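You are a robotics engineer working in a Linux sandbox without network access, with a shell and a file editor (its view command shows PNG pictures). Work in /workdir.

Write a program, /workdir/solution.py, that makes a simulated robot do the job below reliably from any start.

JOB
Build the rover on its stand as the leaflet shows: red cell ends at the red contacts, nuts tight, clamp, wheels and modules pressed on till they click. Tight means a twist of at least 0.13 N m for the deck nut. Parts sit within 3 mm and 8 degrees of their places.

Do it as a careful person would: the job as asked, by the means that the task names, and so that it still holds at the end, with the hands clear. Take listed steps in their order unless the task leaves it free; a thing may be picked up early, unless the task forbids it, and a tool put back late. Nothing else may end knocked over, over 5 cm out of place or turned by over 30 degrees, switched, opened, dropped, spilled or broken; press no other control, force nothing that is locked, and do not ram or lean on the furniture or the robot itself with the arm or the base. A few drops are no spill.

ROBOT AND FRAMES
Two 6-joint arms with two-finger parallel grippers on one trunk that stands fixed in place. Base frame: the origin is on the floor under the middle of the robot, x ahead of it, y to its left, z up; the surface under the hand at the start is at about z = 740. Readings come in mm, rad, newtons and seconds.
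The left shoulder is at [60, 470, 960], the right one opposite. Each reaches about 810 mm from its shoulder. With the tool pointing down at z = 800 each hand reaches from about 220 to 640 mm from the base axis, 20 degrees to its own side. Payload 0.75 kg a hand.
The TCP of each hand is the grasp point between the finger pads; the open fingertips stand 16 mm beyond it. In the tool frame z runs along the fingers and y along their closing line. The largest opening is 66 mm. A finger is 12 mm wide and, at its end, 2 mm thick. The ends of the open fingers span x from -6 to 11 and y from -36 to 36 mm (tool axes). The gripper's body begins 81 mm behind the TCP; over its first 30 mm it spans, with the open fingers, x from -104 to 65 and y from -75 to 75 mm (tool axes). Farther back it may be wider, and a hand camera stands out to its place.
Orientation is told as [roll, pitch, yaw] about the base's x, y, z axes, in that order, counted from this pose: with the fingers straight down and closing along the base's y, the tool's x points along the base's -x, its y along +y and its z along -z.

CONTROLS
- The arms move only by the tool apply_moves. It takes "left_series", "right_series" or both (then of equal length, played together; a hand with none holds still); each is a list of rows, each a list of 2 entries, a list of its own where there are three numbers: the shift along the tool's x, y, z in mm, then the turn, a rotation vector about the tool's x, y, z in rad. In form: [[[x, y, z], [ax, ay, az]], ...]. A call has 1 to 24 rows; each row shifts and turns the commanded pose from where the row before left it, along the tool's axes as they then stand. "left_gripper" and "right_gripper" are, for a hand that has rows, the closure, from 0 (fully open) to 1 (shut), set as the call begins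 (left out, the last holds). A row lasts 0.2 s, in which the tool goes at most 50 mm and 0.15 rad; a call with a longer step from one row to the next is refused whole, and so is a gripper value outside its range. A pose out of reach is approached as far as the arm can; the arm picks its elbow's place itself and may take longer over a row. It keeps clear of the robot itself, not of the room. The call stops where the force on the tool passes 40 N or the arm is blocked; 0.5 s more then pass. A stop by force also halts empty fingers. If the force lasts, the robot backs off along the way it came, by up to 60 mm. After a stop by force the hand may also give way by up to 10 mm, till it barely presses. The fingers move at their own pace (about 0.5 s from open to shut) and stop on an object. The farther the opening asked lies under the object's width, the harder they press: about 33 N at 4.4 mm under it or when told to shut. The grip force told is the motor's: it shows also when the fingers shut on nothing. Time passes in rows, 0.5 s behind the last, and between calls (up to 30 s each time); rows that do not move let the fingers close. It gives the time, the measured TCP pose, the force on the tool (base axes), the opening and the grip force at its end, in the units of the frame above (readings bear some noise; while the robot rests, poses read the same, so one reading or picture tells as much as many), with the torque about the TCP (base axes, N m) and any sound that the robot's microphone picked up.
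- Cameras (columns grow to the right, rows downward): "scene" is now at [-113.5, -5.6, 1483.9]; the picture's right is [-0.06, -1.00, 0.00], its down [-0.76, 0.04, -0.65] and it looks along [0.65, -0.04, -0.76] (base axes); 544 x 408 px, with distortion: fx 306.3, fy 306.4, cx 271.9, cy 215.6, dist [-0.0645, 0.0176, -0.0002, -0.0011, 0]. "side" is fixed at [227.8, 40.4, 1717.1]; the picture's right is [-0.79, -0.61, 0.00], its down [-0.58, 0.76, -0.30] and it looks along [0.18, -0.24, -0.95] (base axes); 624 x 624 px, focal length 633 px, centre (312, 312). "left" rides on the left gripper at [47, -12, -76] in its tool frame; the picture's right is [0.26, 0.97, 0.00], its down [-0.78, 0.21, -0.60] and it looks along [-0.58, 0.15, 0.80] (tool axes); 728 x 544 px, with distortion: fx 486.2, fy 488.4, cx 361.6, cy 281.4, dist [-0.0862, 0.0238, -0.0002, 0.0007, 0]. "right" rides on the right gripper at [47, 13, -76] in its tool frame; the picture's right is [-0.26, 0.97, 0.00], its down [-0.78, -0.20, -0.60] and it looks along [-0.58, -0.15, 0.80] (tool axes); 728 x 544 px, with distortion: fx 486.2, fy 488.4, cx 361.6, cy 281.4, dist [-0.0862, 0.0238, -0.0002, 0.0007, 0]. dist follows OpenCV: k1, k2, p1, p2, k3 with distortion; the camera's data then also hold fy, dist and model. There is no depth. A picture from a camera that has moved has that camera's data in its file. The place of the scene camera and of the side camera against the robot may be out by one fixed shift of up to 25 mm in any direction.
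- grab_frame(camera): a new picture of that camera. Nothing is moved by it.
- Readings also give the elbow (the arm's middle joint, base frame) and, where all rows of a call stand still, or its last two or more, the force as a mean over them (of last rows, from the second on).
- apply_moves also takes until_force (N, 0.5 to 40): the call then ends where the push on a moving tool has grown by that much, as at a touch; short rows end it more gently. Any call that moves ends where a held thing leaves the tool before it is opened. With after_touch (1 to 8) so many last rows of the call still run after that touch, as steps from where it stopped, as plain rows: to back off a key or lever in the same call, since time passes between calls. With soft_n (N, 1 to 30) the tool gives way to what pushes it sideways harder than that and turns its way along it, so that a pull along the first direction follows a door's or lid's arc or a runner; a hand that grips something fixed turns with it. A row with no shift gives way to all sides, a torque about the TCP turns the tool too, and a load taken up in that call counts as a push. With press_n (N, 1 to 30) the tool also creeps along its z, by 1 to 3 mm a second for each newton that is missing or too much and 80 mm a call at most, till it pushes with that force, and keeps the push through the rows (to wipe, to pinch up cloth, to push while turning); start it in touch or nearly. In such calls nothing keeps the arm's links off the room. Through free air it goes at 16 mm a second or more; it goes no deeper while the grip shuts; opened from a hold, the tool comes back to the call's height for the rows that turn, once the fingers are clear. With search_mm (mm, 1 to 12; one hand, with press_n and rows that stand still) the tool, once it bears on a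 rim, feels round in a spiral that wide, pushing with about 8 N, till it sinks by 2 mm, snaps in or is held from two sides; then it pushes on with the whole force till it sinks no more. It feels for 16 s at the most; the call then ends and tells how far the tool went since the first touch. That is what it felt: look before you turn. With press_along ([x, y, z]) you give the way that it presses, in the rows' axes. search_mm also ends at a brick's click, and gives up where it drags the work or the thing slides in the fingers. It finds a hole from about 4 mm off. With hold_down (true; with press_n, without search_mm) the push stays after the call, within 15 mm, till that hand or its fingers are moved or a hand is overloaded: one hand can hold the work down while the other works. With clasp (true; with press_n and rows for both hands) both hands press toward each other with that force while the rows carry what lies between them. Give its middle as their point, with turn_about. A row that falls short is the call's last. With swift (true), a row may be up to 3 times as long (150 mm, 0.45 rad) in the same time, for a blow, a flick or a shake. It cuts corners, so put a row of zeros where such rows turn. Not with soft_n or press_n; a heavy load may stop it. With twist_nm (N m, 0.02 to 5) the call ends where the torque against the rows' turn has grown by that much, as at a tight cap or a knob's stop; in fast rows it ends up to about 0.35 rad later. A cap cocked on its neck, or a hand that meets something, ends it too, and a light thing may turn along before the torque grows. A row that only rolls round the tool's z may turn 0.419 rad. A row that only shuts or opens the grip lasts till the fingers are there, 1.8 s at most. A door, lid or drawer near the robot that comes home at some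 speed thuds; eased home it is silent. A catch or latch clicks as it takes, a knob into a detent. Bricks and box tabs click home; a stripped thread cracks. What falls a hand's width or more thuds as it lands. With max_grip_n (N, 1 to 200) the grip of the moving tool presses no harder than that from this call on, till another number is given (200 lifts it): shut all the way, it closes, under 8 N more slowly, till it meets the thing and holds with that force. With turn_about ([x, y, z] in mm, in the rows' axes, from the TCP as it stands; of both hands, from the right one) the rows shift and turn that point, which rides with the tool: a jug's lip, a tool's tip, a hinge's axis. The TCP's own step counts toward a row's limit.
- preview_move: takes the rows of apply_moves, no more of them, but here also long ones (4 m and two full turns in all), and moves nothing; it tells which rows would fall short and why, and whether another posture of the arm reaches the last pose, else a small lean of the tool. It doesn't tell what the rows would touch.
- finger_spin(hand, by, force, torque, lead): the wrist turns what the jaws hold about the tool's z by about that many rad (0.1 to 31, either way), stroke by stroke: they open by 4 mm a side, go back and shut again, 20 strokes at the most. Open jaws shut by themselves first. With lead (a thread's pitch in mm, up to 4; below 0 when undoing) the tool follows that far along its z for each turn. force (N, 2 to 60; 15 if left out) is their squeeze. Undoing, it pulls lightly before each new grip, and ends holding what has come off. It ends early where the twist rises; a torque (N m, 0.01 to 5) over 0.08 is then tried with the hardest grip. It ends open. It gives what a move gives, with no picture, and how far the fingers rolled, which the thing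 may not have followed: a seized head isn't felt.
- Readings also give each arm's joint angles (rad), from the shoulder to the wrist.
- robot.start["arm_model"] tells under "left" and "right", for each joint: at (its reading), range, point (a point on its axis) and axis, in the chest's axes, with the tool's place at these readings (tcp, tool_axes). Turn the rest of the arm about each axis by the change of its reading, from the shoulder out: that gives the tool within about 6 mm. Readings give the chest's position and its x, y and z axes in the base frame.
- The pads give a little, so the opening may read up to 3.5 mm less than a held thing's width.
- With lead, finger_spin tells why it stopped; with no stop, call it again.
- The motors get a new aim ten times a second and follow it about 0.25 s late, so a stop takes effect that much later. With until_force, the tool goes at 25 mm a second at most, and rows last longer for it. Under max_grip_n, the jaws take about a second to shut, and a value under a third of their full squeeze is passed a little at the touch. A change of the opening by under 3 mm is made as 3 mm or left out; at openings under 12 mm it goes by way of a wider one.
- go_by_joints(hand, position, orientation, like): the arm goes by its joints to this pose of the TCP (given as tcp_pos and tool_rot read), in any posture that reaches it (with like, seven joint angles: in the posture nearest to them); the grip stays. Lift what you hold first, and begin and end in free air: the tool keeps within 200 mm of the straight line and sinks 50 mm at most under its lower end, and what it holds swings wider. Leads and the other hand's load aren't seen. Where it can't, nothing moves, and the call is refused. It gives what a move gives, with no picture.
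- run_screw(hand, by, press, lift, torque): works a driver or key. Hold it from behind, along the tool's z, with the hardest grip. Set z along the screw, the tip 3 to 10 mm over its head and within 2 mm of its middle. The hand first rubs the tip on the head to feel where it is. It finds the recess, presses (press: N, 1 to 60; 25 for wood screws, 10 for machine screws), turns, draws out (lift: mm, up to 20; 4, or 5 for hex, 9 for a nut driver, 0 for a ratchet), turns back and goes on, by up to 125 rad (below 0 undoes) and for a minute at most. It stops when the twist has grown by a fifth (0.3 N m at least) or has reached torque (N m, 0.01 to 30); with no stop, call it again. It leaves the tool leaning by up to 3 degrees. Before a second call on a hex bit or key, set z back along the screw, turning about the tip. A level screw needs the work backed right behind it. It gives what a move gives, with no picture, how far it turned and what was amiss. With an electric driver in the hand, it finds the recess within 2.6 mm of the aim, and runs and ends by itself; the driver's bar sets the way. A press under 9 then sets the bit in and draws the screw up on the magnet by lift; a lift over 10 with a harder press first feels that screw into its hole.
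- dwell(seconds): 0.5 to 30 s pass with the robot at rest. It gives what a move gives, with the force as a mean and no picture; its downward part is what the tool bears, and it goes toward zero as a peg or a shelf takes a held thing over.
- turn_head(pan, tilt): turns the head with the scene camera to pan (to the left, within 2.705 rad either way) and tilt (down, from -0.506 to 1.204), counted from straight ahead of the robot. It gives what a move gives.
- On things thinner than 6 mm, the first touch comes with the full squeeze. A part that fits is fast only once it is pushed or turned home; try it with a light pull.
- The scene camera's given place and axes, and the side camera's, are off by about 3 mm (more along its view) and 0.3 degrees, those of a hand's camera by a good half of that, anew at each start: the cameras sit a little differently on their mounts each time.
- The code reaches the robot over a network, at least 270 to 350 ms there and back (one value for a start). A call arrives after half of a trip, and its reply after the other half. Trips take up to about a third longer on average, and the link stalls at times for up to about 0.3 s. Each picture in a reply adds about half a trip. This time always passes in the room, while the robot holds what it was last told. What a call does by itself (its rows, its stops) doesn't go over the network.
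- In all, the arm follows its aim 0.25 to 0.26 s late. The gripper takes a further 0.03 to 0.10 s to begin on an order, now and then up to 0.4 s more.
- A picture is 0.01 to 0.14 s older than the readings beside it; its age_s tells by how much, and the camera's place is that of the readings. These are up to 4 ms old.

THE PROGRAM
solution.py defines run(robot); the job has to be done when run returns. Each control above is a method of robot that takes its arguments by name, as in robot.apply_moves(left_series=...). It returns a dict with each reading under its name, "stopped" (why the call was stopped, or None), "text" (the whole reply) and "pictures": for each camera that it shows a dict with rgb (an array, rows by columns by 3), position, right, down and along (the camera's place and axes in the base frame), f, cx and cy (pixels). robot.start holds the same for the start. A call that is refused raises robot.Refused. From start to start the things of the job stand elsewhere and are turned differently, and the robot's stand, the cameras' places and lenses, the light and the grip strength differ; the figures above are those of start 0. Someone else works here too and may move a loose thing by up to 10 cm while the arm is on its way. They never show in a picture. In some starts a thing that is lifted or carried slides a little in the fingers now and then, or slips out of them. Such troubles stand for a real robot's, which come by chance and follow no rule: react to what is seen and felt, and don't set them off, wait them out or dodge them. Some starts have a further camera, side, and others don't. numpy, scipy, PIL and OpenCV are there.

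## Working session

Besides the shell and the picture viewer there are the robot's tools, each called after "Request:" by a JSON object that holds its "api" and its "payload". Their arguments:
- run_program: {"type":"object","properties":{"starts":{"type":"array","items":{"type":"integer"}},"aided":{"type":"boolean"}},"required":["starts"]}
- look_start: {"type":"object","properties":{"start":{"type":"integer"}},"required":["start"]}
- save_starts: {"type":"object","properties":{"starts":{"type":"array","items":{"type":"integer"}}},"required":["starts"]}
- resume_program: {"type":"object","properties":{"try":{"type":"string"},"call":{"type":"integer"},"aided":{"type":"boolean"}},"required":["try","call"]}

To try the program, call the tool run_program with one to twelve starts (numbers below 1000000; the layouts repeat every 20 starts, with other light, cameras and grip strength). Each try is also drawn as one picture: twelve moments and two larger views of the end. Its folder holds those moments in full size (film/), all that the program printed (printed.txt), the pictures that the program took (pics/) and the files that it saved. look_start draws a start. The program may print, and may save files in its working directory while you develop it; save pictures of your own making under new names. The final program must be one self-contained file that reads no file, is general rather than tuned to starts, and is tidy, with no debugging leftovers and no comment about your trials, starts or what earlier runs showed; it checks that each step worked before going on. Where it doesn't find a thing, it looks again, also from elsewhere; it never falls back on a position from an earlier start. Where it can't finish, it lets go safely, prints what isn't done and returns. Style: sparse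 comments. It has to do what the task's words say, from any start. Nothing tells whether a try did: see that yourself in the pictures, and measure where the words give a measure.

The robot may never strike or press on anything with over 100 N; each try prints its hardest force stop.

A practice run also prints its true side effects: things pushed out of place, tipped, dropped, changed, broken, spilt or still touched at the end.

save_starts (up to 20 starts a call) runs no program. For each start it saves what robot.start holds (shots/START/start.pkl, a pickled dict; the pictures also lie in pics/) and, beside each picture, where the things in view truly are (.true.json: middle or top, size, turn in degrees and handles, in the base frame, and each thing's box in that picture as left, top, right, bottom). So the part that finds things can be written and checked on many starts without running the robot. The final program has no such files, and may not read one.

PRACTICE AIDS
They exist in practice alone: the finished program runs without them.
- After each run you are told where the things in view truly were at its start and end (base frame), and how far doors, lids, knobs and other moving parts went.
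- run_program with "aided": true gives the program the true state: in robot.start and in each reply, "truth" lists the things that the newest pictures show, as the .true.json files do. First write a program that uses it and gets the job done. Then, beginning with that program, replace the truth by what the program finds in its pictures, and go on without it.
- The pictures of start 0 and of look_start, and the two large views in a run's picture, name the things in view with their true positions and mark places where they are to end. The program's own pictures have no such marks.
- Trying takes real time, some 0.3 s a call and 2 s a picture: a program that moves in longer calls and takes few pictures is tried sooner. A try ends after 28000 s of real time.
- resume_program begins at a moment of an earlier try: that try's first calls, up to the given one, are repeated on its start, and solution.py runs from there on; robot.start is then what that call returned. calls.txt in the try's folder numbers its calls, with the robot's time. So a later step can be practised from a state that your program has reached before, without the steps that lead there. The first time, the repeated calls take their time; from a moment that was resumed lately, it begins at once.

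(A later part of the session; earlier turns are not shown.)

```bash
cd /workdir; cat src/d_arm.py src/e_kit.py
```

```text
# ---------------------------------------------------------------- arms

UPPER_ARM, CRANK = np.hypot(60, 300), np.arctan2(60, 300)
FOREARM, HAND, STRETCH, WIDEST = 300., 199.7, 592., 66.
LOW = np.array([-2.4, -1.5, .2, -2.6, .22, -2.95])
HIGH = np.array([2.4, 1.215, 2.6, 2.6, 2.15, 2.95])
STIFFNESS = np.array([250., 280., 220., 65., 75., 65.])
SAG = np.array([0, .0026, .0023, .005, .005, 0])
IDLE_PLAY = np.array([.0025, .001, .0005, .003, .004, .004])
SHIFT_NOISE, TURN_NOISE = .3, .0025
LEVER = np.array([550., 550., 350., 200., 200., 60.])
STILL = [[0., 0., 0.], [0., 0., 0.]]


class Arm:
    """One arm in terms of its own readings.

    Friction lets each joint rest anywhere in a band around its command. The middle and the width of that band
    are learnt while the arm moves, and commands are led ahead by them.
    """

    def __init__(self, rig, side):
        self.rig, self.side, self.name = rig, side, 'left' if side > 0 else 'right'
        self.shoulder = np.array([60., 470. * side, 960.])
        self.signs = np.array([-side, 1, 1, -side, 1, -side])
        self.band = np.repeat([0., 1.], 6)
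        self.doubt = np.diag(np.repeat([.003, .2], 6)) ** 2
        self.aim = self.q = self.width = self.torque = self.force = None
        self.lost, self.lean = True, None

    def links(self, q):
        """Tool pose, and a point and the axis of each joint."""
        waist = rz(q[0])
        fore = waist @ ry(q[1] + q[2])
        rolled = fore @ rz(q[3])
        R = rolled @ ry(q[4]) @ rz(q[5])
        elbow = self.shoulder + waist @ ry(q[1] + CRANK)[:, 2] * UPPER_ARM
        wrist = elbow + fore[:, 2] * FOREARM
        return (pose(wrist + R[:, 2] * HAND, R), np.array([self.shoulder] * 2 + [elbow] + [wrist] * 3),
                np.array([EZ, waist[:, 1], waist[:, 1], fore[:, 2], rolled[:, 1], R[:, 2]]))

    def tool(self, q):
        return self.links(q)[0]

    def jacobian(self, q, point=None):
        T, points, axes = self.links(q)
        return np.c_[np.cross(axes, (T[:3, 3] if point is None else point) - points), axes].T

    def weight_torque(self, q):
        T, points, axes = self.links(q)
        middles = np.array([points[1:3].mean(0), points[2:4].mean(0), T[:3, 3] - 110 * T[:3, 2]])
        carried = np.array([[0, 0, 0], [1, 1, 1], [0, 1, 1], [0, 0, 1], [0, 0, 1], [0, 0, 0]]) * [7.8, 5.9, 8.8]
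        return np.einsum('jm,jmi,ji->j', carried, np.cross(middles - points[:, None], -EZ), axes) / 1000

    def joints(self, T):
        """Joint angles for tool poses, and how far the wrist then is from the shoulder."""
        w = T[..., :3, 3] - T[..., :3, 2] * HAND - self.shoulder
        far = norm(w)
        bend = np.arccos(np.clip((far ** 2 - UPPER_ARM ** 2 - FOREARM ** 2) / (2 * UPPER_ARM * FOREARM), -1, 1))
        q1 = np.arctan2(w[..., 1], w[..., 0])
        q2 = np.arctan2(norm(w[..., :2]), w[..., 2]) - CRANK - np.arctan2(
            FOREARM * np.sin(bend), UPPER_ARM + FOREARM * np.cos(bend))
        pitch = q2 + bend + CRANK
        out, across = np.stack([np.cos(q1), np.sin(q1), 0 * q1], -1), np.stack([-np.sin(q1), np.cos(q1), 0 * q1], -1)
        c, s = np.cos(pitch)[..., None], np.sin(pitch)[..., None]
        M = np.stack([out * c - EZ * s, across, out * s + EZ * c], -2) @ T[..., :3, :3]
        return np.stack([q1, q2, bend + CRANK, np.arctan2(M[..., 1, 2], M[..., 0, 2]),
                         np.arccos(np.clip(M[..., 2, 2], -1, 1)), np.arctan2(M[..., 2, 1], -M[..., 2, 0])], -1), far

    def read(self, reply):
        def get(key):
            return np.array(reply[self.name + '_' + key], float)
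        q = get('joint angles')[[0, 1, 3, 4, 5, 6]] * self.signs
        T, J = self.tool(q), self.jacobian(q)
        told = Rotation.from_euler('xyz', get('tool_rot')).as_matrix() @ DOWN
        miss = np.r_[get('tcp_pos') - T[:3, 3], rotvec(told @ T[:3, :3].T)]
        trust = J.T / np.repeat([.1, .0007], 3) ** 2
        self.q = q + np.linalg.solve(trust @ J + np.eye(6) / .0006 ** 2, trust @ miss)
        self.force, self.width = get('force'), float(get('gripper_width'))
        self.torque = J.T @ np.r_[self.force / 1000, get('moment')]

    def play(self, q, band=None):
        """How far the joints sag from their commands, and the half widths of their bands."""
        band = self.band if band is None else band
        load = self.weight_torque(q)
        return load * SAG + band[..., :6], (np.abs(load) * .0021 + IDLE_PLAY) * band[..., 6:]

    def order_for(self, q, way=0):
        """The command that brings the joints to q when they move in the given ways (0: keeps them there)."""
        sag, half = self.play(q)
        return q - sag + way * half

    def scatter(self, shift, turn):
        """Covariance of the joints for a scatter of the tool's pose."""
        back = np.linalg.inv(self.jacobian(self.q))
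        return back @ spread(shift, turn) @ back.T

    def learn(self, before, turned):
        sag, half = self.play(self.q)
        moved, off = self.q - before, self.q - self.command - sag
        travel = np.abs(moved) @ LEVER
        self.doubt[:6, :6] += np.diag(IDLE_PLAY + half / 3) ** 2 * min(.06 + travel / 400, .4) ** 2
        self.doubt[:6, :6] += self.scatter(.05, TURN_NOISE * 1.3 * turned)
        self.doubt[6:, 6:] += np.eye(6) * (.01 + min(travel / 4000, .05)) ** 2
        slid = (np.abs(moved) > .0016) & (moved * off < .3 * half * np.abs(moved))
        way = np.where(slid, np.sign(moved), -np.sign(off))
        used = slid | (np.abs(off) > half)
        H = np.c_[np.eye(6), np.diag(-way * half / self.band[6:])][used]
        noise = (self.scatter(SHIFT_NOISE, 0) + np.eye(6) * .0006 ** 2)[used][:, used]
        gain = self.doubt @ H.T @ np.linalg.inv(H @ self.doubt @ H.T + noise)
        self.band += gain @ (off + way * half)[used]
        self.doubt -= gain @ H @ self.doubt
        self.band[6:] = np.clip(self.band[6:], .4, 1.8)

    @property
    def command(self):
        return self.joints(self.aim)[0]

    @property
    def astray(self):
        return self.lost or np.abs(self.command - self.order_for(self.q)).max() > .06

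    def resume(self):
        """Sets the command anew; in free air only."""
        order = self.order_for(self.q)
        self.aim, self.lost = self.tool(order), False
        self.rig.call('go_by_joints', hand=self.name, position=self.aim[:3, 3].tolist(),
                      orientation=Rotation.from_matrix(self.aim[:3, :3] @ DOWN).as_euler('xyz').tolist(),
                      like=np.insert(order * self.signs, 2, 0).tolist())

    def rows(self, orders, pace):
        """Rows of apply_moves that lead through the given commands, each with the pose commanded at its end."""
        rows, aim, q = [], self.aim, self.command
        for goal in orders:
            goal = np.clip(goal, LOW - .06, HIGH + [.1, .004, .1, .1, .04, .08])
            whole, count = change(aim, self.tool(goal)), 1
            straight = norm(whole[3:]) < 1e-5 and norm(whole[:3]) < 40
            while True:
                poses = [aim @ step(whole * f) if straight else self.tool(q + (goal - q) * f)
                         for f in np.linspace(0, 1, count + 1)]
                steps = np.array([change(a, b) for a, b in zip(poses, poses[1:])])
                over = max(norm(steps[:, :3]).max() / pace, norm(steps[:, 3:]).max() / .145)
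                if over <= 1:
                    break
                count = max(count + 1, int(count * over))
            for T in poses[1:]:
                d = change(aim, T)
                d = np.r_[d[:3].round(1), d[3:].round(4) * (not straight)]
                aim = aim @ step(d)
                rows.append(([d[:3].tolist(), d[3:].tolist()], aim))
            q = goal
        return rows

    def play_rows(self, rows, wait=0, width=None, **options):
        """Plays rows; first, the fingers may be given so many rows to take up a width."""
        rows, self.lean = [(STILL, self.aim)] * wait + rows, None
        if width is not None:
            options[self.name + '_gripper'] = float(np.clip(1 - width / WIDEST, 0, 1))
        for first in range(0, len(rows), 24):
            series, aims = zip(*rows[first:first + 24])
            reply = self.rig.call('apply_moves', **{self.name + '_series': list(series)}, **options)
            self.aim = aims[-1]
            if reply['stopped']:
                self.aim, self.lost = self.tool(self.q), True
                raise Stopped(reply['stopped'])

    def send(self, orders, pace=40., **options):
        self.play_rows(self.rows(orders, pace), **options)

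    def slide(self, path, pace=40., **options):
        """Moves the joints along a path, making up for their friction."""
        before = [self.q, *path]
        orders = [self.order_for(b, np.clip((b - a) * 250, -1, 1)) for a, b in zip(before, path)]
        self.send(orders, pace, **options)

    def nudge(self, q, point, weights, free, force):
        """Makes a small move to q. The weights (base axes) tell which errors count at a point of the tool.

        Aims scatter, and more so when they turn. So commands are tried on the friction model first.
        With a force, the command then leans on so that the point pushes with it.
        """
        rng, before = np.random.default_rng(0), self.q
        J, wanted = self.jacobian(before, apply(self.tool(before), point)), q - before
        sag, half = self.play(before, rng.multivariate_normal(self.band, self.doubt, 24))
        kept = self.aim if self.lean is None else self.tool(self.command - self.lean)
        led = self.tool(self.order_for(before + wanted, np.clip(wanted * 400, -1, 1)))
        options = []
        for turned, aim in enumerate((shifted(kept, J[:3] @ wanted), led)):
            order = self.joints(aim)[0]
            back = np.linalg.inv(self.jacobian(order))
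            noise = rng.normal(size=(24, 6)) * np.repeat([SHIFT_NOISE, TURN_NOISE * 1.4 * turned], 3)
            rest, d = order + sag + (noise - noise.mean(0)) @ back.T, np.zeros(3)
            for width in (2.5, 1.2, .5, .2):
                tries = d + rng.normal(size=(200, 3)) * width * np.linspace(0, 1, 200)[:, None] ** .3
                middle = rest + (tries @ back[:, :3].T)[:, None]
                miss = (np.clip(before, middle - half, middle + half) - before - wanted) @ (weights @ J).T
                cost = (miss ** 2).sum(2).mean(1) + .002 * (tries ** 2).sum(1)
                d = tries[cost.argmin()]
            options.append((cost.min() + .06 * turned, turned, shifted(aim, d)))
        _, turned, aim = min(options, key=lambda o: o[0])
        lean = J[:3].T @ force / 1000 / STIFFNESS
        self.send([self.joints(aim)[0] + lean], 2.5)
        self.lean = lean if lean.any() else None
        if free:
            self.learn(before, turned)

    def ease(self, force=0 * EZ, **options):
        """Stops pushing, but for a force."""
        self.send([self.order_for(self.q) + self.jacobian(self.q)[:3].T @ force / 1000 / STIFFNESS], 4., **options)

    def open_to(self, width, wait=3, **options):
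        self.play_rows([], wait, width, **options)


class Rig:
    """The robot, with the latest readings of both arms and the catches heard to take (1) or to let go (-1)."""

    def __init__(self, robot):
        self.robot, self.catches = robot, []
        self.arms = Arm(self, 1), Arm(self, -1)
        for arm in self.arms:
            arm.read(robot.start)

    def ask(self, control, **arguments):
        try:
            reply = getattr(self.robot, control)(**arguments)
        except self.robot.Refused as why:
            raise Trouble(f'{control} was refused: {why}')
        heard = reply['text'].lower().partition('heard:')[2].partition('\n')[0]
        self.catches += [-1 if sound == 'pop' else 1 for sound in re.findall('snap|click|pop', heard)]
        return reply

    def call(self, control, **arguments):
        reply = self.ask(control, **arguments)
        for arm in self.arms:
            arm.read(reply)
        return reply

    def picture(self, camera):
        return self.ask('grab_frame', camera=camera)['pictures'][camera]
# ---------------------------------------------------------------- the kit

GREY, GREEN, BLUE, RED, BLACK = (147, 149, 152), (83, 121, 102), (58, 88, 140), (188, 64, 60), (40, 40, 42)
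WHITE, GOLD, STEEL, CREAM = (215, 213, 208), (200, 165, 80), (215, 215, 210), (222, 220, 212)
YELLOW, ORANGE, BRASS, PURPLE = (222, 182, 55), (225, 150, 58), (200, 165, 90), (85, 60, 130)
BOARD, NAVY, SLATE, DARK, CHIP = (55, 110, 77), (25, 45, 55), (45, 75, 115), (52, 50, 51), (60, 61, 65)
BOTH = (-1, 1)
TABLE_Z, FLOOR_Z, MAT_X, MAT_Y = -8., 24.1, (-135.4, 133.4), 350.
STUDS = [(73.05, -34.), (73.05, 34.), (-73.05, -44.), (-73.05, 44.)]
CELL_SEATS = {-21.: -1, -57.: 1}
HOLDER = (19., -308.4)


def around(middle, half):
    return middle - half, middle + half


def disc(at, z, radius, colour):
    return rod(at, around(z, .04), radius, colour)


def socket(x, y, height, wall=2.):
    long_x = (x[0] - wall, x[1] + wall)
    return sum([box(long_x, (v, v + s * wall), (0, height), DARK) + box((u, u + s * wall), y, (0, height), DARK)
                for u, v, s in zip(x, y, BOTH)], [])


def stud(at, base):
    return rod(at, (53.7 - base, 65.3 - base), 2.45, STEEL) + rod(at, (65.3 - base, 67.2 - base), 1.3, STEEL)


def mat_solids():
    s = plate(MAT_X, around(0, MAT_Y), (TABLE_Z, 0), 10, GREY) + outline((-132.4, 130.1), around(0, 346.4), GOLD)
    fields = [(85.8, 112.1, -220.1, -110.5), (72.9, 109.3, -330.3, -294.7), (-4.3, 64.1, -267.3, -201.6),
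              (.9, 33.2, -336.5, -280.7), (-114.4, -32, -277.3, -193.4), (47, 123.2, 111.2, 189.2),
              (-120.4, -82.1, 258.5, 322.2), (-120.4, -82.1, 195.5, 235.2)]
    for side in BOTH:
        fields += [(-51.2, 21.2, *around(side * 146.2, 26)), (-115.2, -62.9, *around(side * 142.1, 19.9))]
        for way in BOTH:
            s += box(around(-89 + way * 19.1, 2.4), around(side * 142.2, 11), (0, 4), DARK)
            s += rod((30.1 + way * 21, -234.3 + side * 19), (0, 14), 2.2, (110, 110, 105))
            for x in (65.2, 105.2):
                s += box(around(x + way * 10.9, 2.3), around(150.2 + side * 24, 4), (0, 5.8), DARK)
    s += sum([box(around(x, 4), around(275, 39.5), (0, 12.2), DARK) for x in (-28.5, 70)], [])
    s += socket(around(HOLDER[0], 5), around(HOLDER[1], 11), 7, 3)
    return s + sum([outline(f[:2], f[2:], WHITE) for f in fields], [])


def chassis_solids():
    z = FLOOR_Z
    s = plate((-83, 83), (-55, 55), (20.1, z), 8.4, BLUE) + plate((38.05, 50.05), (-18, 18), (z, 45.3), 2, BLUE)
    for x in (1., 69.1):
        s += rod((x, 0), (z, 29), 2.6, STEEL) + disc((x, 0), z, 4.1, BLACK)
    for at in STUDS:
        s += rod(at, (z, 53.7), 2.35, BLUE) + stud(at, 0)
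    for g in BOTH:
        s += box((-5.4, -2.5), (g * 26.5, g * 53.7), (z, 32.4), BLUE)
        s += box((58.5, 61.5), (g * 26.5, g * 53.7), (z, 32.4), BLUE)
        s += box((-2.5, 58.5), (g * 26.5, g * 29.6), (z, 37), BLUE)
        s += box((-2.5, 58.5), (g * 50.4, g * 53.7), (z, 29.2), BLUE)
        s += rod((44.05, g * 12), (45.3, 52.5), 2.4, BLUE)
        for x, red in CELL_SEATS.items():
            s += box(around(x, 12), (g * 33.1, g * 36.2), (z, 38.9), RED if g == red else BLACK)
            for way in BOTH:
                s += box(around(x + way * 10.9, 1.3), (g * 19, g * 29), (z, 34.4), BLUE)
    return s


def deck_solids():
    s = plate((-83, 83), (-55, 55), (-2, 0), 8, BOARD) + box(around(45, 3.6), around(-42.2, 3.6), (0, 1), CHIP)
    s += rod((-1, 0), (0, 22.1), 7.8, NAVY) + disc((-1, 0), 22.1, 7, WHITE)
    s += rod((-9, -34), (0, 4.9), 10, DARK) + disc((-9, -34), 4.9, 7.4, BOARD)
    for x, y, half_x, half_y, height in ((54.5, 0, 2.9, 21.4, 4.3), (31.5, 0, 2.9, 25.4, 4.3), (1.5, 33, 2.9, 9.4, 4.3),
                                         (-19.5, 33, 2.9, 13.4, 4.3), (-61, 0, 4.4, 10.4, 5.8)):
        s += socket(around(x, half_x), around(y, half_y), height)
    return s + sum([disc(at, 0, 3.1, DARK) for at in STUDS], [])


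def module_solids(half_x, half_y, rows, long_row, short_row, colour):
    return (plate(around(0, half_x), around(0, half_y), (-1.5, 0), 1.5, colour)
            + box(around(-rows, 2.5), around(0, long_row), (-13.5, -1.5), DARK)
            + box(around(rows, 2.5), around(0, short_row), (-13.5, -1.5), DARK))


class Kind:
    """A sort of part. A round one has its axis along z.

    rests: the part's directions that can point up when it lies on the table; the usual ones first.
    pinches: middle, closing direction and width of each way to hold it; the weak ones only serve to carry it.
    flips: turns that leave it as it was.
    """

    def __init__(self, name, shape, colour, rests, pinches, flips=(), round_=False, weak=()):
        self.name, self.shape, self.colour, self.round = name, shape, colour, round_
        self.rests = [unit(np.array(r, float)) for r in rests]
        self.pinches, self.firm, self.flips = [*pinches, *weak], len(pinches), [np.eye(3), *flips]
        self.size, self.girth = norm(shape.hull).max(), np.median(np.ptp(shape.hull, axis=0))

    def alike(self, T, spins=24):
        """The poses that put the part just where T does."""
        turns = [np.eye(3)]
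        if self.round:
            level = heading(T[2, :2]) if norm(T[2, :2]) > .02 else -heading(T[:2, 0]) * np.sign(T[2, 2])
            turns = [rz(level + a) for a in np.arange(spins) * 2 * PI / spins]
        return np.array([T @ pose(R=R @ F) for R in turns for F in self.flips])

    def nearest(self, T, like):
        """The pose alike to T that is turned least from another."""
        poses = [T @ pose(R=F) for F in self.flips]
        if self.round:
            poses = [pose(P[:3, 3], swing(like[:3, 2], P[:3, 2]) @ like[:3, :3]) for P in poses]
        return max(poses, key=lambda P: np.trace(P[:3, :3].T @ like[:3, :3]))

    def levelled(self, T):
        """The pose turned the least so that the part can rest in it."""
        rest = max([F @ r for r in self.rests for F in self.flips], key=lambda r: r @ T[2, :3])
        if self.round and abs(rest[2]) < .99:
            rest = rz(heading(T[2, :2])) @ rest
        return pose(T[:3, 3], swing(T[:3, :3] @ rest, EZ) @ T[:3, :3])

    def off(self, T, goal):
        """Distance and angle between two poses of the part."""
        d = change(self.nearest(goal, T), T)
        return norm(d[:3]), norm(d[3:])


MAT, CHASSIS = Shape(mat_solids()), Shape(chassis_solids())
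STATION = Shape(mat_solids() + chassis_solids())
TABLE = Shape(box((-203, 600), (-900, 900), (-38, TABLE_Z), GREEN))
BENCH = Shape(mat_solids() + chassis_solids(), box((-200, 165), (-430, 430), (-20, TABLE_Z), GREEN))
STAND = Shape(box((-42, 77), (-45, 45), (0, 20), BLACK))
SURROUNDS = Shape([(BOX, np.array([165., 0, TABLE_Z]) + ry(.3) @ [80, 0, 170], ry(.3), np.array([80., 250, 170]), WHITE)]
                  + box((168, 330), (255, 600), (TABLE_Z, 45), DARK) + box((200, 330), (-600, -255), (TABLE_Z, 45), DARK))

BODY = Kind('chassis', CHASSIS, BLUE, [EZ], [((*at, 33), EX, 4.7) for at in STUDS[2:]])
MOTOR = Kind('motor', Shape(box((-26, 14), (-10, 10), (-11, 11), YELLOW) + rod((0, 0), (-17.3, -8), 4.9, YELLOW, 'y')
                            + rod((0, 0), (-27.8, -16), 3, WHITE, 'y'),
                            rod((0, 0), (-42.3, -26), 9.9, STEEL, 'x') + rod((0, 0), (-46.2, -42.3), 9.9, DARK, 'x'), 1.2),
             YELLOW, [EZ, -EZ, -EY], [((x, 0, z), EY, 20) for x in (-12, -2) for z in (-7.5, -5, 0, 5, 7.5)]
             + [((-18, 0, 0), EZ, 22)])
WHEEL = Kind('wheel', Shape(rod((0, 0), (-8, 8), 25.9, DARK) + disc((0, 0), 8, 20, CREAM) + disc((0, 0), -8, 20, CREAM)
                            + disc((0, 0), 8.05, 4, GREY) + disc((0, 0), -8.05, 7, (235, 130, 85)), bevel=1.5),
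             DARK, [EX, EZ, -EZ], [((0, 0, 0), EY, 51.5)], round_=True)
CELL = Kind('cell', Shape(rod((0, 0), (-32.3, 21), 9, ORANGE) + rod((0, 0), (21, 32.3), 9, RED)
                          + disc((0, 0), 32.3, 4.2, STEEL) + disc((0, 0), -32.3, 6.9, STEEL)),
            ORANGE, [EX, EZ, -EZ], [((0, 0, z), EY, 18) for z in (0, -8, 8)], round_=True)
CLAMP = Kind('clamp', Shape(plate((-7.05, 7.05), (-49.1, 49.1), (-5, 5), 3.4, CREAM)
                            + sum([disc((0, 12 * s), 5 * t, 2.9, DARK) for s in BOTH for t in BOTH], [])),
             CREAM, [EZ, EX], [((0, y, 0), EX, 14.1) for y in (0, -14, 14)] + [((0, 0, 0), EZ, 10)],
             [rx(PI), ry(PI), rz(PI)], weak=[((0, 34 * s, 0), EX, 14.1) for s in BOTH])
SPACER = Kind('spacer', Shape(rod((0, 0), (-17, 17), 6.5, BRASS) + sum([disc((0, 0), 17 * s, 3.3, (45, 30, 8)) for s in BOTH], [])),
              BRASS, [EZ, EX], [((0, 0, z), EY, 13) for z in (4, 10)], [rx(PI)], True)
NUT = Kind('nut', Shape(rod((0, 0), (-4.1, 4.1), 10.9, DARK) + rod((0, 0), (-8, -4.1), 6.5, DARK)
                        + sum([disc((0, 0), z, 2.8, (42, 32, 12)) for z in (-8, 4.1)], []), bevel=1.),
           DARK, [EZ, -EZ, EX], [((0, 0, z), EY, 21.8) for z in (0, 2)], round_=True)
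DECK = Kind('deck', Shape(deck_solids()), BOARD, [EZ], [((-1, 0, 13), rz(a)[:, 0], 15.8) for a in np.arange(12) * PI / 12])
CONTROLLER = Kind('controller', Shape(
    module_solids(14, 26, 11.5, 25, 21, PURPLE) + box((-3.7, 3.7), (17, 25), (0, 3.2), STEEL)
    + box((-6.4, 6.4), (-24, -14.2), (0, 2.5), STEEL) + box(around(0, 4.4), around(2, 4.4), (0, 1), CHIP, PI / 4)),
    PURPLE, [EZ, -EZ, EX, -EX], [((0, 0, -3.5), EX, 28), ((0, 0, -1), EY, 52)])
DRIVER = Kind('driver', Shape(module_solids(13, 14, 10.5, 13, 9, RED) + box((-6.4, 6.4), (-2.5, 10.5), (0, 8.3), DARK)
                              + rod((0, -9), (0, 7), 2.9, WHITE)),
              RED, [EZ, EX, -EX, EY, -EY, -EZ], [((0, 0, -3.5), EX, 26), ((0, 0, -1), EY, 28)])
SOUNDER = Kind('sounder', Shape(rod((0, 0), (-6, 6), 11, CREAM) + rod((0, 0), (-11.5, -5), 6.9, DARK)
                                + disc((0, 0), 6, 6, GOLD) + disc((0, 0), 6.05, 1.8, DARK), bevel=1.),
               CREAM, [EZ, EX, -EZ], [((0, 0, 0), EY, 22)], round_=True)
RANGE = Kind('range sensor', Shape(turned(plate((-11, 11), (-22.5, 22.5), (-1.6, 0), 1.8, SLATE), ry(PI / 2))
                                   + box((-7.4, .6), (-10, 10), (-25, -11), DARK)
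                                   + sum([rod((13 * s, 0), (-11, -1.6), 8, STEEL, 'x') for s in BOTH], [])),
             SLATE, [EX, -EX, EZ], [((-.8, 0, 2), EY, 45)])
```

```bash
cd /workdir; cat src/f_world.py
```

```text
# ---------------------------------------------------------------- what is known of the bench

FINGER_HULLS = ([(x, y, 19.5) for x in (-3, 7.5) for y in (0, 2)] + [(x, y, -45) for x in (-17, 19.5) for y in (3, 32)],
                [(x, y, z) for x, z in ((18, -31), (41.5, -64), (-20, -62), (-15, -31)) for y in (3, 40)])


class Hand:
    """An arm as it truly stands in the station's frame.

    A Kalman filter learns from the arm's pictures where its base stands, how its camera is mounted, and how its
    joints differ from their readings: by an offset, by the load and by the angle. The rest is a passing error.
    """
    BASE, PASSING, MOUNT, OFFSET, LOAD, GAIN = range(6)
    MIDDLE = np.array([0, .8, 1, 0, 1.3, 0])
    REST = spread(.15, .0008)

    def __init__(self, arm, picture, base):
        self.arm, self.side, self.base = arm, arm.side, base
        self.told_mount = inv(arm.tool(arm.q)) @ View(picture).T
        self.errors, self.seen_at = np.zeros((6, 6)), arm.q
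        self.cov = block_diag(spread([15, 15, 6], [.008, .008, .03]), self.REST, spread([1.2, 1.2, 1.8], .003),
                              spread(.02, .045), spread(.002, .002), spread(.002, .002))
        self.load = self.grip = self.first_grip = self.pinch = self.anchor = None
        self.idle = arm.joints(pose([270, 440 * arm.side, 1030], DOWN))[0]

    def bend(self, q):
        e = self.errors
        return e[self.OFFSET] + e[self.LOAD] * self.arm.weight_torque(q) + e[self.GAIN] * (q - self.MIDDLE)

    def tool(self, q=None):
        q = self.arm.q if q is None else q
        return self.base @ self.arm.tool(q + self.bend(q)) @ step(self.errors[self.PASSING])

    @property
    def mount(self):
        return self.told_mount @ step(self.errors[self.MOUNT])

    def joints(self, T):
        ideal = self.arm.joints(inv(self.base) @ T @ inv(step(self.errors[self.PASSING])))[0]
        return ideal - self.bend(ideal - self.bend(ideal))

    @property
    def shoulder(self):
        return apply(self.base, self.arm.shoulder)

    @property
    def held(self):
        return self.tool() @ self.grip

    def view(self, picture):
        view = View(picture)
        q = self.arm.q = self.arm.joints(view.T @ inv(self.told_mount))[0]
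        keep = np.exp(-np.abs(q - self.seen_at) @ LEVER / 150)
        fade = np.repeat([1, keep, 1, 1, 1, 1], 6)
        self.errors[self.PASSING] *= keep
        self.cov *= np.outer(fade, fade)
        self.cov[6:12, 6:12] += (1.1 - keep ** 2) * self.REST
        view.T, self.seen_at = self.tool() @ self.mount, q
        for hull, side in itertools.product(FINGER_HULLS, BOTH):
            P = (np.array(hull) + [0, self.arm.width / 2, 0]) * [1, side, 1]
            P = (P[:, None, None] + (P[:, None] - P[:, None, None]) * np.linspace(0, 1, 8)[:, None]).reshape(-1, 3)
            outline_ = cv2.convexHull(np.clip(view.pixel(apply(inv(self.mount), P)), -9000, 9000).astype(np.int32))
            cv2.fillConvexPoly(view.free, outline_, 0)
            cv2.polylines(view.free, [outline_], True, 0, 14)
        return view

    def effects(self):
        """How each error moves the station as the camera sees it."""
        q, tool = self.arm.q, self.tool()
        J = adjoint(self.base) @ self.arm.jacobian(q + self.bend(q), np.zeros(3))
        return -np.hstack([np.eye(6), adjoint(tool), adjoint(tool @ self.mount), J,
                           J * self.arm.weight_torque(q), J * (q - self.MIDDLE)])

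    def doubt(self):
        H = self.effects()
        return H @ self.cov @ H.T

    def learn(self, view, station, info):
        H, S = self.effects(), self.doubt()
        gain, camera = self.cov @ H.T @ np.linalg.inv(S), inv(station) @ view.T
        self.cov -= gain @ (S - np.linalg.inv(np.linalg.inv(S) + info)) @ gain.T
        for _ in range(3):
            self.errors += (gain @ change(np.eye(4), self.tool() @ self.mount @ inv(camera))).reshape(6, 6)
            self.base, self.errors[self.BASE] = step(self.errors[self.BASE]) @ self.base, 0
        view.T = self.tool() @ self.mount

    def drift(self):
        """The level motion of the table against the station since the anchor, joint angles and their tool pose, was set."""
        now, then = self.tool(self.anchor[0]), self.anchor[1]
        turn = rz(heading((now @ inv(then))[:, 0]))
        return pose((now[:3, 3] - turn @ then[:3, 3]) * [1, 1, 0], turn)

    def unsettle(self, shift):
        """Allows for the station having slid."""
        self.cov[:6, :6] += sliding(shift, 200)


@lru_cache(maxsize=60)
def heights(shape, placed):
    """Lowest corner and cells of a placed shape's height map, at 1 mm."""
    T = np.frombuffer(placed).reshape(4, 4)
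    P, scene = apply(T, shape.hull), Scene([(shape, T)])
    low = np.maximum(np.floor(P[:, :2].min(0)), Relief.CORNER).astype(int)
    size = np.maximum(np.minimum(np.ceil(P[:, :2].max(0)) + 1, Relief.CORNER + Relief.SIZE).astype(int) - low, 1)
    cells, eye = np.c_[np.indices(size).reshape(2, -1).T + low, np.zeros(size.prod())], np.array([0, 0, 1e6])
    z = []
    for chunk in np.array_split(unit(cells - eye), 1 + len(cells) // 8000):
        reach, which, _ = scene.cast(eye, chunk)
        z.append(np.where(which >= 0, eye[2] + reach * chunk[:, 2], TABLE_Z))
    return low - Relief.CORNER, np.concatenate(z).reshape(size).astype(np.float32)


class Relief:
    """The height of the highest thing over each spot of the bench, and within some distances of it."""
    CORNER, SIZE = np.array([-380, -600]), np.array([720, 1200])
    WIDENED = (0, 1, 3, 6, 11, 17)

    def __init__(self, bodies):
        z = np.full(self.SIZE, TABLE_Z, np.float32)
        for shape, T in bodies:
            (i, j), patch = heights(shape, T.tobytes())
            window = z[i:i + patch.shape[0], j:j + patch.shape[1]]
            np.maximum(window, patch[:window.shape[0], :window.shape[1]], out=window)
        layers = [z]
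        for r in np.diff(self.WIDENED):
            layers.append(cv2.dilate(layers[-1], (norm(np.indices((2 * r + 1,) * 2).T - r) < r + .3).astype(np.uint8)))
        self.layers = np.array(layers)

    def under(self, P, layer=0):
        i, j = (np.clip((P[..., k] - self.CORNER[k] + .5).astype(int), 0, self.SIZE[k] - 1) for k in (0, 1))
        return self.layers[layer, i, j]

    def dropped(self, shape, T):
        P = apply(T, shape.points)
        return shifted(T, EZ * (self.under(P) - P[:, 2]).max())


class Part:
    def __init__(self, kind, T, views=()):
        self.kind, self.T, self.views = kind, T, list(views)
        self.merit = self.weight = 0.
        self.seat = None

    @property
    def body(self):
        return self.kind.shape, self.T


def world_spread(T, shift, turn):
    """Covariance, in a pose's own axes, of shifts and turns along the station's axes."""
    A = adjoint(pose(R=T[:3, :3].T))
    return A @ spread(shift, turn) @ A.T


class Finder:
    """Finds loose parts in pictures: by colour, then by colour patterns, then by edges."""
    CELL, LEAST, FAINT = 4, .2, .09

    def __init__(self):
        self.table, self.ground = ORIGIN, Relief([(STATION, ORIGIN)])

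    @property
    def fixed(self):
        return [(MAT, ORIGIN), (TABLE, self.table), (STAND, ORIGIN)]

    def prepare(self, view, bodies):
        """Evens out a picture's light, and notes how well the known things explain it."""
        size = view.free.shape[1] // self.CELL, view.free.shape[0] // self.CELL
        uv = np.indices(size).T.reshape(-1, 2) * self.CELL + (self.CELL - 1) / 2
        scene, rays = Scene(self.fixed + bodies), view.rays(uv)
        reach, which, normal = scene.cast(view.T[:3, 3], rays)
        expected = tones(shaded(scene, which, normal)).reshape(*size[::-1], 3)
        seen = tones(cv2.resize(view.rgb, size, interpolation=cv2.INTER_AREA))
        view.spots = (view.T[:3, 3] + rays * reach[:, None]).reshape(expected.shape).astype(np.float32)
        x, y, z = np.moveaxis(apply(inv(self.table), view.spots), -1, 0)
        inside = ((x > -198) | (np.abs(z) < 1)) & (np.abs(y) < 455) & (x < 150 + 45 * (y < -250))
        view.inside = inside & view.shows(uv).reshape(inside.shape)
        plain = view.inside & (normal[:, 2] > .9).reshape(inside.shape) & (expected[..., 0] > 4.3)
        light = np.median((seen - expected)[plain], 0) * np.ones_like(seen) if plain.any() else 0 * seen
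        for blur in (40, 14):
            weight = (plain * np.exp(-2 * misfit(seen - light, expected)))[..., None].astype(np.float32)
            smooth = cv2.GaussianBlur(np.dstack([(seen - expected - light) * weight, weight]), (0, 0), blur)
            light = light + smooth[..., :3] / (smooth[..., 3:] + .02)
        gain = np.exp(-light @ np.linalg.inv(TONES).T).astype(np.float32)
        view.gain, view.coarse = gain, tones(cv2.resize(view.rgb, size, interpolation=cv2.INTER_AREA) * gain)
        near = [np.roll(expected, shift, axis) for shift in (-1, 0, 1) for axis in (0, 1)]
        odd = (np.min([misfit(view.coarse, e, .045, .3, .09) for e in near], 0) * view.inside).astype(np.float32)
        view.unexplained = cv2.morphologyEx(np.minimum(odd, 2.5), cv2.MORPH_OPEN, np.ones((3, 3)))

    def explain(self, view, part):
        uv = view.project(apply(part.T, part.kind.shape.hull)) / self.CELL
        hull = cv2.convexHull(np.clip(uv, -999, 999).astype(np.int32))
        cv2.fillConvexPoly(view.unexplained, hull, 0)
        cv2.polylines(view.unexplained, [hull], True, 0, 3)

    def evidence(self, view, P, expected):
        """How much better the given tones explain a picture at some points than the known things do."""
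        uv = view.project(P)
        small = (uv + .5) / self.CELL - .5
        gain = sample(view.gain, small)
        unlike = unlikeness(tones(sample(view.rgb, uv) * gain), expected, 240 * gain)
        return np.maximum(sample(view.unexplained, small) - unlike, -.8) * view.shows(uv)

    def hints(self, kind, view):
        """Strengths and places of the patches that have a kind's colour."""
        like = np.min([unlikeness(view.coarse, np.array(kind.colour) * f, 240 * view.gain) for f in (1, .6)], 0)
        gain = np.maximum(view.unexplained - like, -.3) * view.inside
        width = kind.girth * view.focal[0] / self.CELL / max(view.T[2, 3], 100)
        gain = cv2.GaussianBlur(gain.astype(np.float32), (0, 0), width * .3)
        peaks = (gain == cv2.dilate(gain, np.ones((int(width) | 1,) * 2))) & (gain > .2) & view.inside
        P = view.spots[peaks]
        up = view.T[:3, 3] - P
        return zip(gain[peaks], P + up / up[:, 2:] * min(kind.girth * .6, 18))

    def guesses(self, kind, view, place):
        """The resting poses near a place whose colours suit a picture best."""
        eye, found = view.T[:3, 3], []
        grid = np.c_[np.indices((5, 5)).reshape(2, -1).T - 2, np.zeros(25)] * kind.size
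        leans = [np.eye(3)]
        for out, edge in ((EX, MAT_X[1]), (-EX, -MAT_X[0]), (EY, MAT_Y), (-EY, MAT_Y)):
            if -6 < place @ out - edge < kind.size + 4:
                leans += [rotation(np.cross(EZ, out) * a) for a in (.35, .7) if a * kind.girth < 18]
        for (n, rest), lean in itertools.product(enumerate(kind.rests), leans):
            for yaw in np.arange(1 if kind.round and abs(rest[2]) > .99 else 24) * PI / 12:
                if n and lean[2, 2] < 1 and kind.rests[n][2] < .99:
                    break
                T = pose(place, lean @ rz(yaw) @ swing(rest, EZ))
                for _ in range(2):
                    T = self.ground.dropped(kind.shape, T)
                    T = pose(eye + (place - eye) * (T[2, 3] - eye[2]) / (place[2] - eye[2]), T[:3, :3])
                P, expected, area = skin(kind.shape, T, eye, 13)
                shift = np.zeros(3)
                for pitch in (.35, .12, .04)[:2 + (kind.size > 40)]:
                    score = self.evidence(view, P + (shift + grid * pitch)[:, None], expected).sum(1) * area
                    shift = shift + grid[score.argmax()] * pitch
                found.append((score.max() * (1 - .05 * n), n, shifted(T, shift)))
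        found.sort(key=lambda f: -f[0])
        chosen = []
        for score, n, T in found:
            if score > .6 * found[0][0] and all(kind.off(T, other)[1] > .33 for _, other in chosen):
                if sum(m == n for m, _ in chosen) < 3:
                    chosen.append((n, self.ground.dropped(kind.shape, T)))
        return chosen[:6]

    def settle(self, kind, T, views, bodies, shift=3., turn=.15):
        """Fits a lying part; one that may lie flat is taken to."""
        others = self.fixed + bodies
        loose = Fit(kind.shape, T, spread(shift, turn), views, others, most=400)
        flat = kind.levelled(loose.T)
        sunk = self.ground.dropped(kind.shape, flat)
        lies = abs(sunk[2, 3] - flat[2, 3]) < 3 + 3 * (len(views) == 1)
        if lies:
            eye = views[-1].T[:3, 3]
            flat[:3, 3] = eye + (flat[:3, 3] - eye) * (sunk[2, 3] - eye[2]) / (flat[2, 3] - eye[2])
        tight = Fit(kind.shape, flat, world_spread(flat, [1.5, 1.5, .15 if lies else 2], [.003, .003, .1]), views,
                    others, most=400)
        return tight if tight.score > .9 * loose.score - 3 else loose

    def showing(self, kind, T, views, most=3):
        """The views that show a pose best, from different sides."""
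        P = apply(T, kind.shape.hull)
        worth = {v: v.shows(v.project(P)).mean() ** 2 / norm(v.T[:3, 3] - T[:3, 3]) for v in views
                 if v.shows(v.project(P)).mean() > .4}
        chosen = []
        while worth and len(chosen) < most:
            chosen.append(max(worth, key=worth.get))
            sight = chosen[-1].T[:3, 3] - T[:3, 3]
            worth = {v: w * min(1, angle(v.T[:3, 3] - T[:3, 3], sight) / .4) for v, w in worth.items() if v not in chosen}
        return chosen[::-1]

    def rate(self, kind, fit, views):
        """A part as fitted, with how well its edges and colours agree with the pictures."""
        skins = [skin(kind.shape, fit.T, v.T[:3, 3], 24) for v in views]
        gains = [self.evidence(v, P, expected) for v, (P, expected, _) in zip(views, skins)]
        part, gain = Part(kind, fit.T, views), np.concatenate(gains)
        part.merit = fit.share * np.clip(gain.sum() / max(np.count_nonzero(gain), 1), 0, 1.5) * (fit.count > 20)
        part.weight = fit.share ** 2 * sum(g.sum() * s[2] for g, s in zip(gains, skins)) / len(views) * (fit.count > 20)
        return part

    def identify(self, kind, view, place, views, bodies):
        """The likeliest part of a kind near a place."""
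        best, used = Part(kind, pose(place)), []
        while view not in used and len(used) < 2:
            used.append(view)
            for n, T in self.guesses(kind, view, place):
                chosen = self.showing(kind, T, views) or [view]
                part = self.rate(kind, self.settle(kind, T, chosen, bodies), chosen)
                part.weight *= 1 - .05 * n
                best = max(best, part, key=lambda p: p.weight)
            if best.merit > self.LEAST:
                place = apply(best.T, (kind.shape.hull.min(0) + kind.shape.hull.max(0)) / 2)
                view = ([v for v in best.views if v not in used] or [view])[-1]
        return best

    def search(self, kind, count, views, bodies, least, tries=5):
        """Up to so many parts of a kind that the known things don't account for."""
        hints = sorted([(s, P, v) for v in views for s, P in self.hints(kind, v)], key=lambda h: -h[0])
        tried, found, parts = [], [], []
        known = [Part(kind, T) for shape, T in bodies if shape is kind.shape]
        for strength, place, view in hints:
            sure = [p for p in found if p.merit > .6]
            if len(sure) >= count or len(tried) >= count + tries:
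                break
            if all(norm(place - p.T[:3, 3]) > kind.size + 3 for p in sure + known) and sum(norm(place - p) < 14 for p in tried) < 2:
                tried.append(place)
                found.append(self.identify(kind, view, place, views, bodies))
        for part in sorted([p for p in found if p.merit > least], key=lambda p: -p.merit):
            if len(parts) < count and all(norm(part.T[:3, 3] - p.T[:3, 3]) > .9 * kind.girth for p in parts + known):
                parts.append(part)
                for view in views:
                    self.explain(view, part)
        return parts
```

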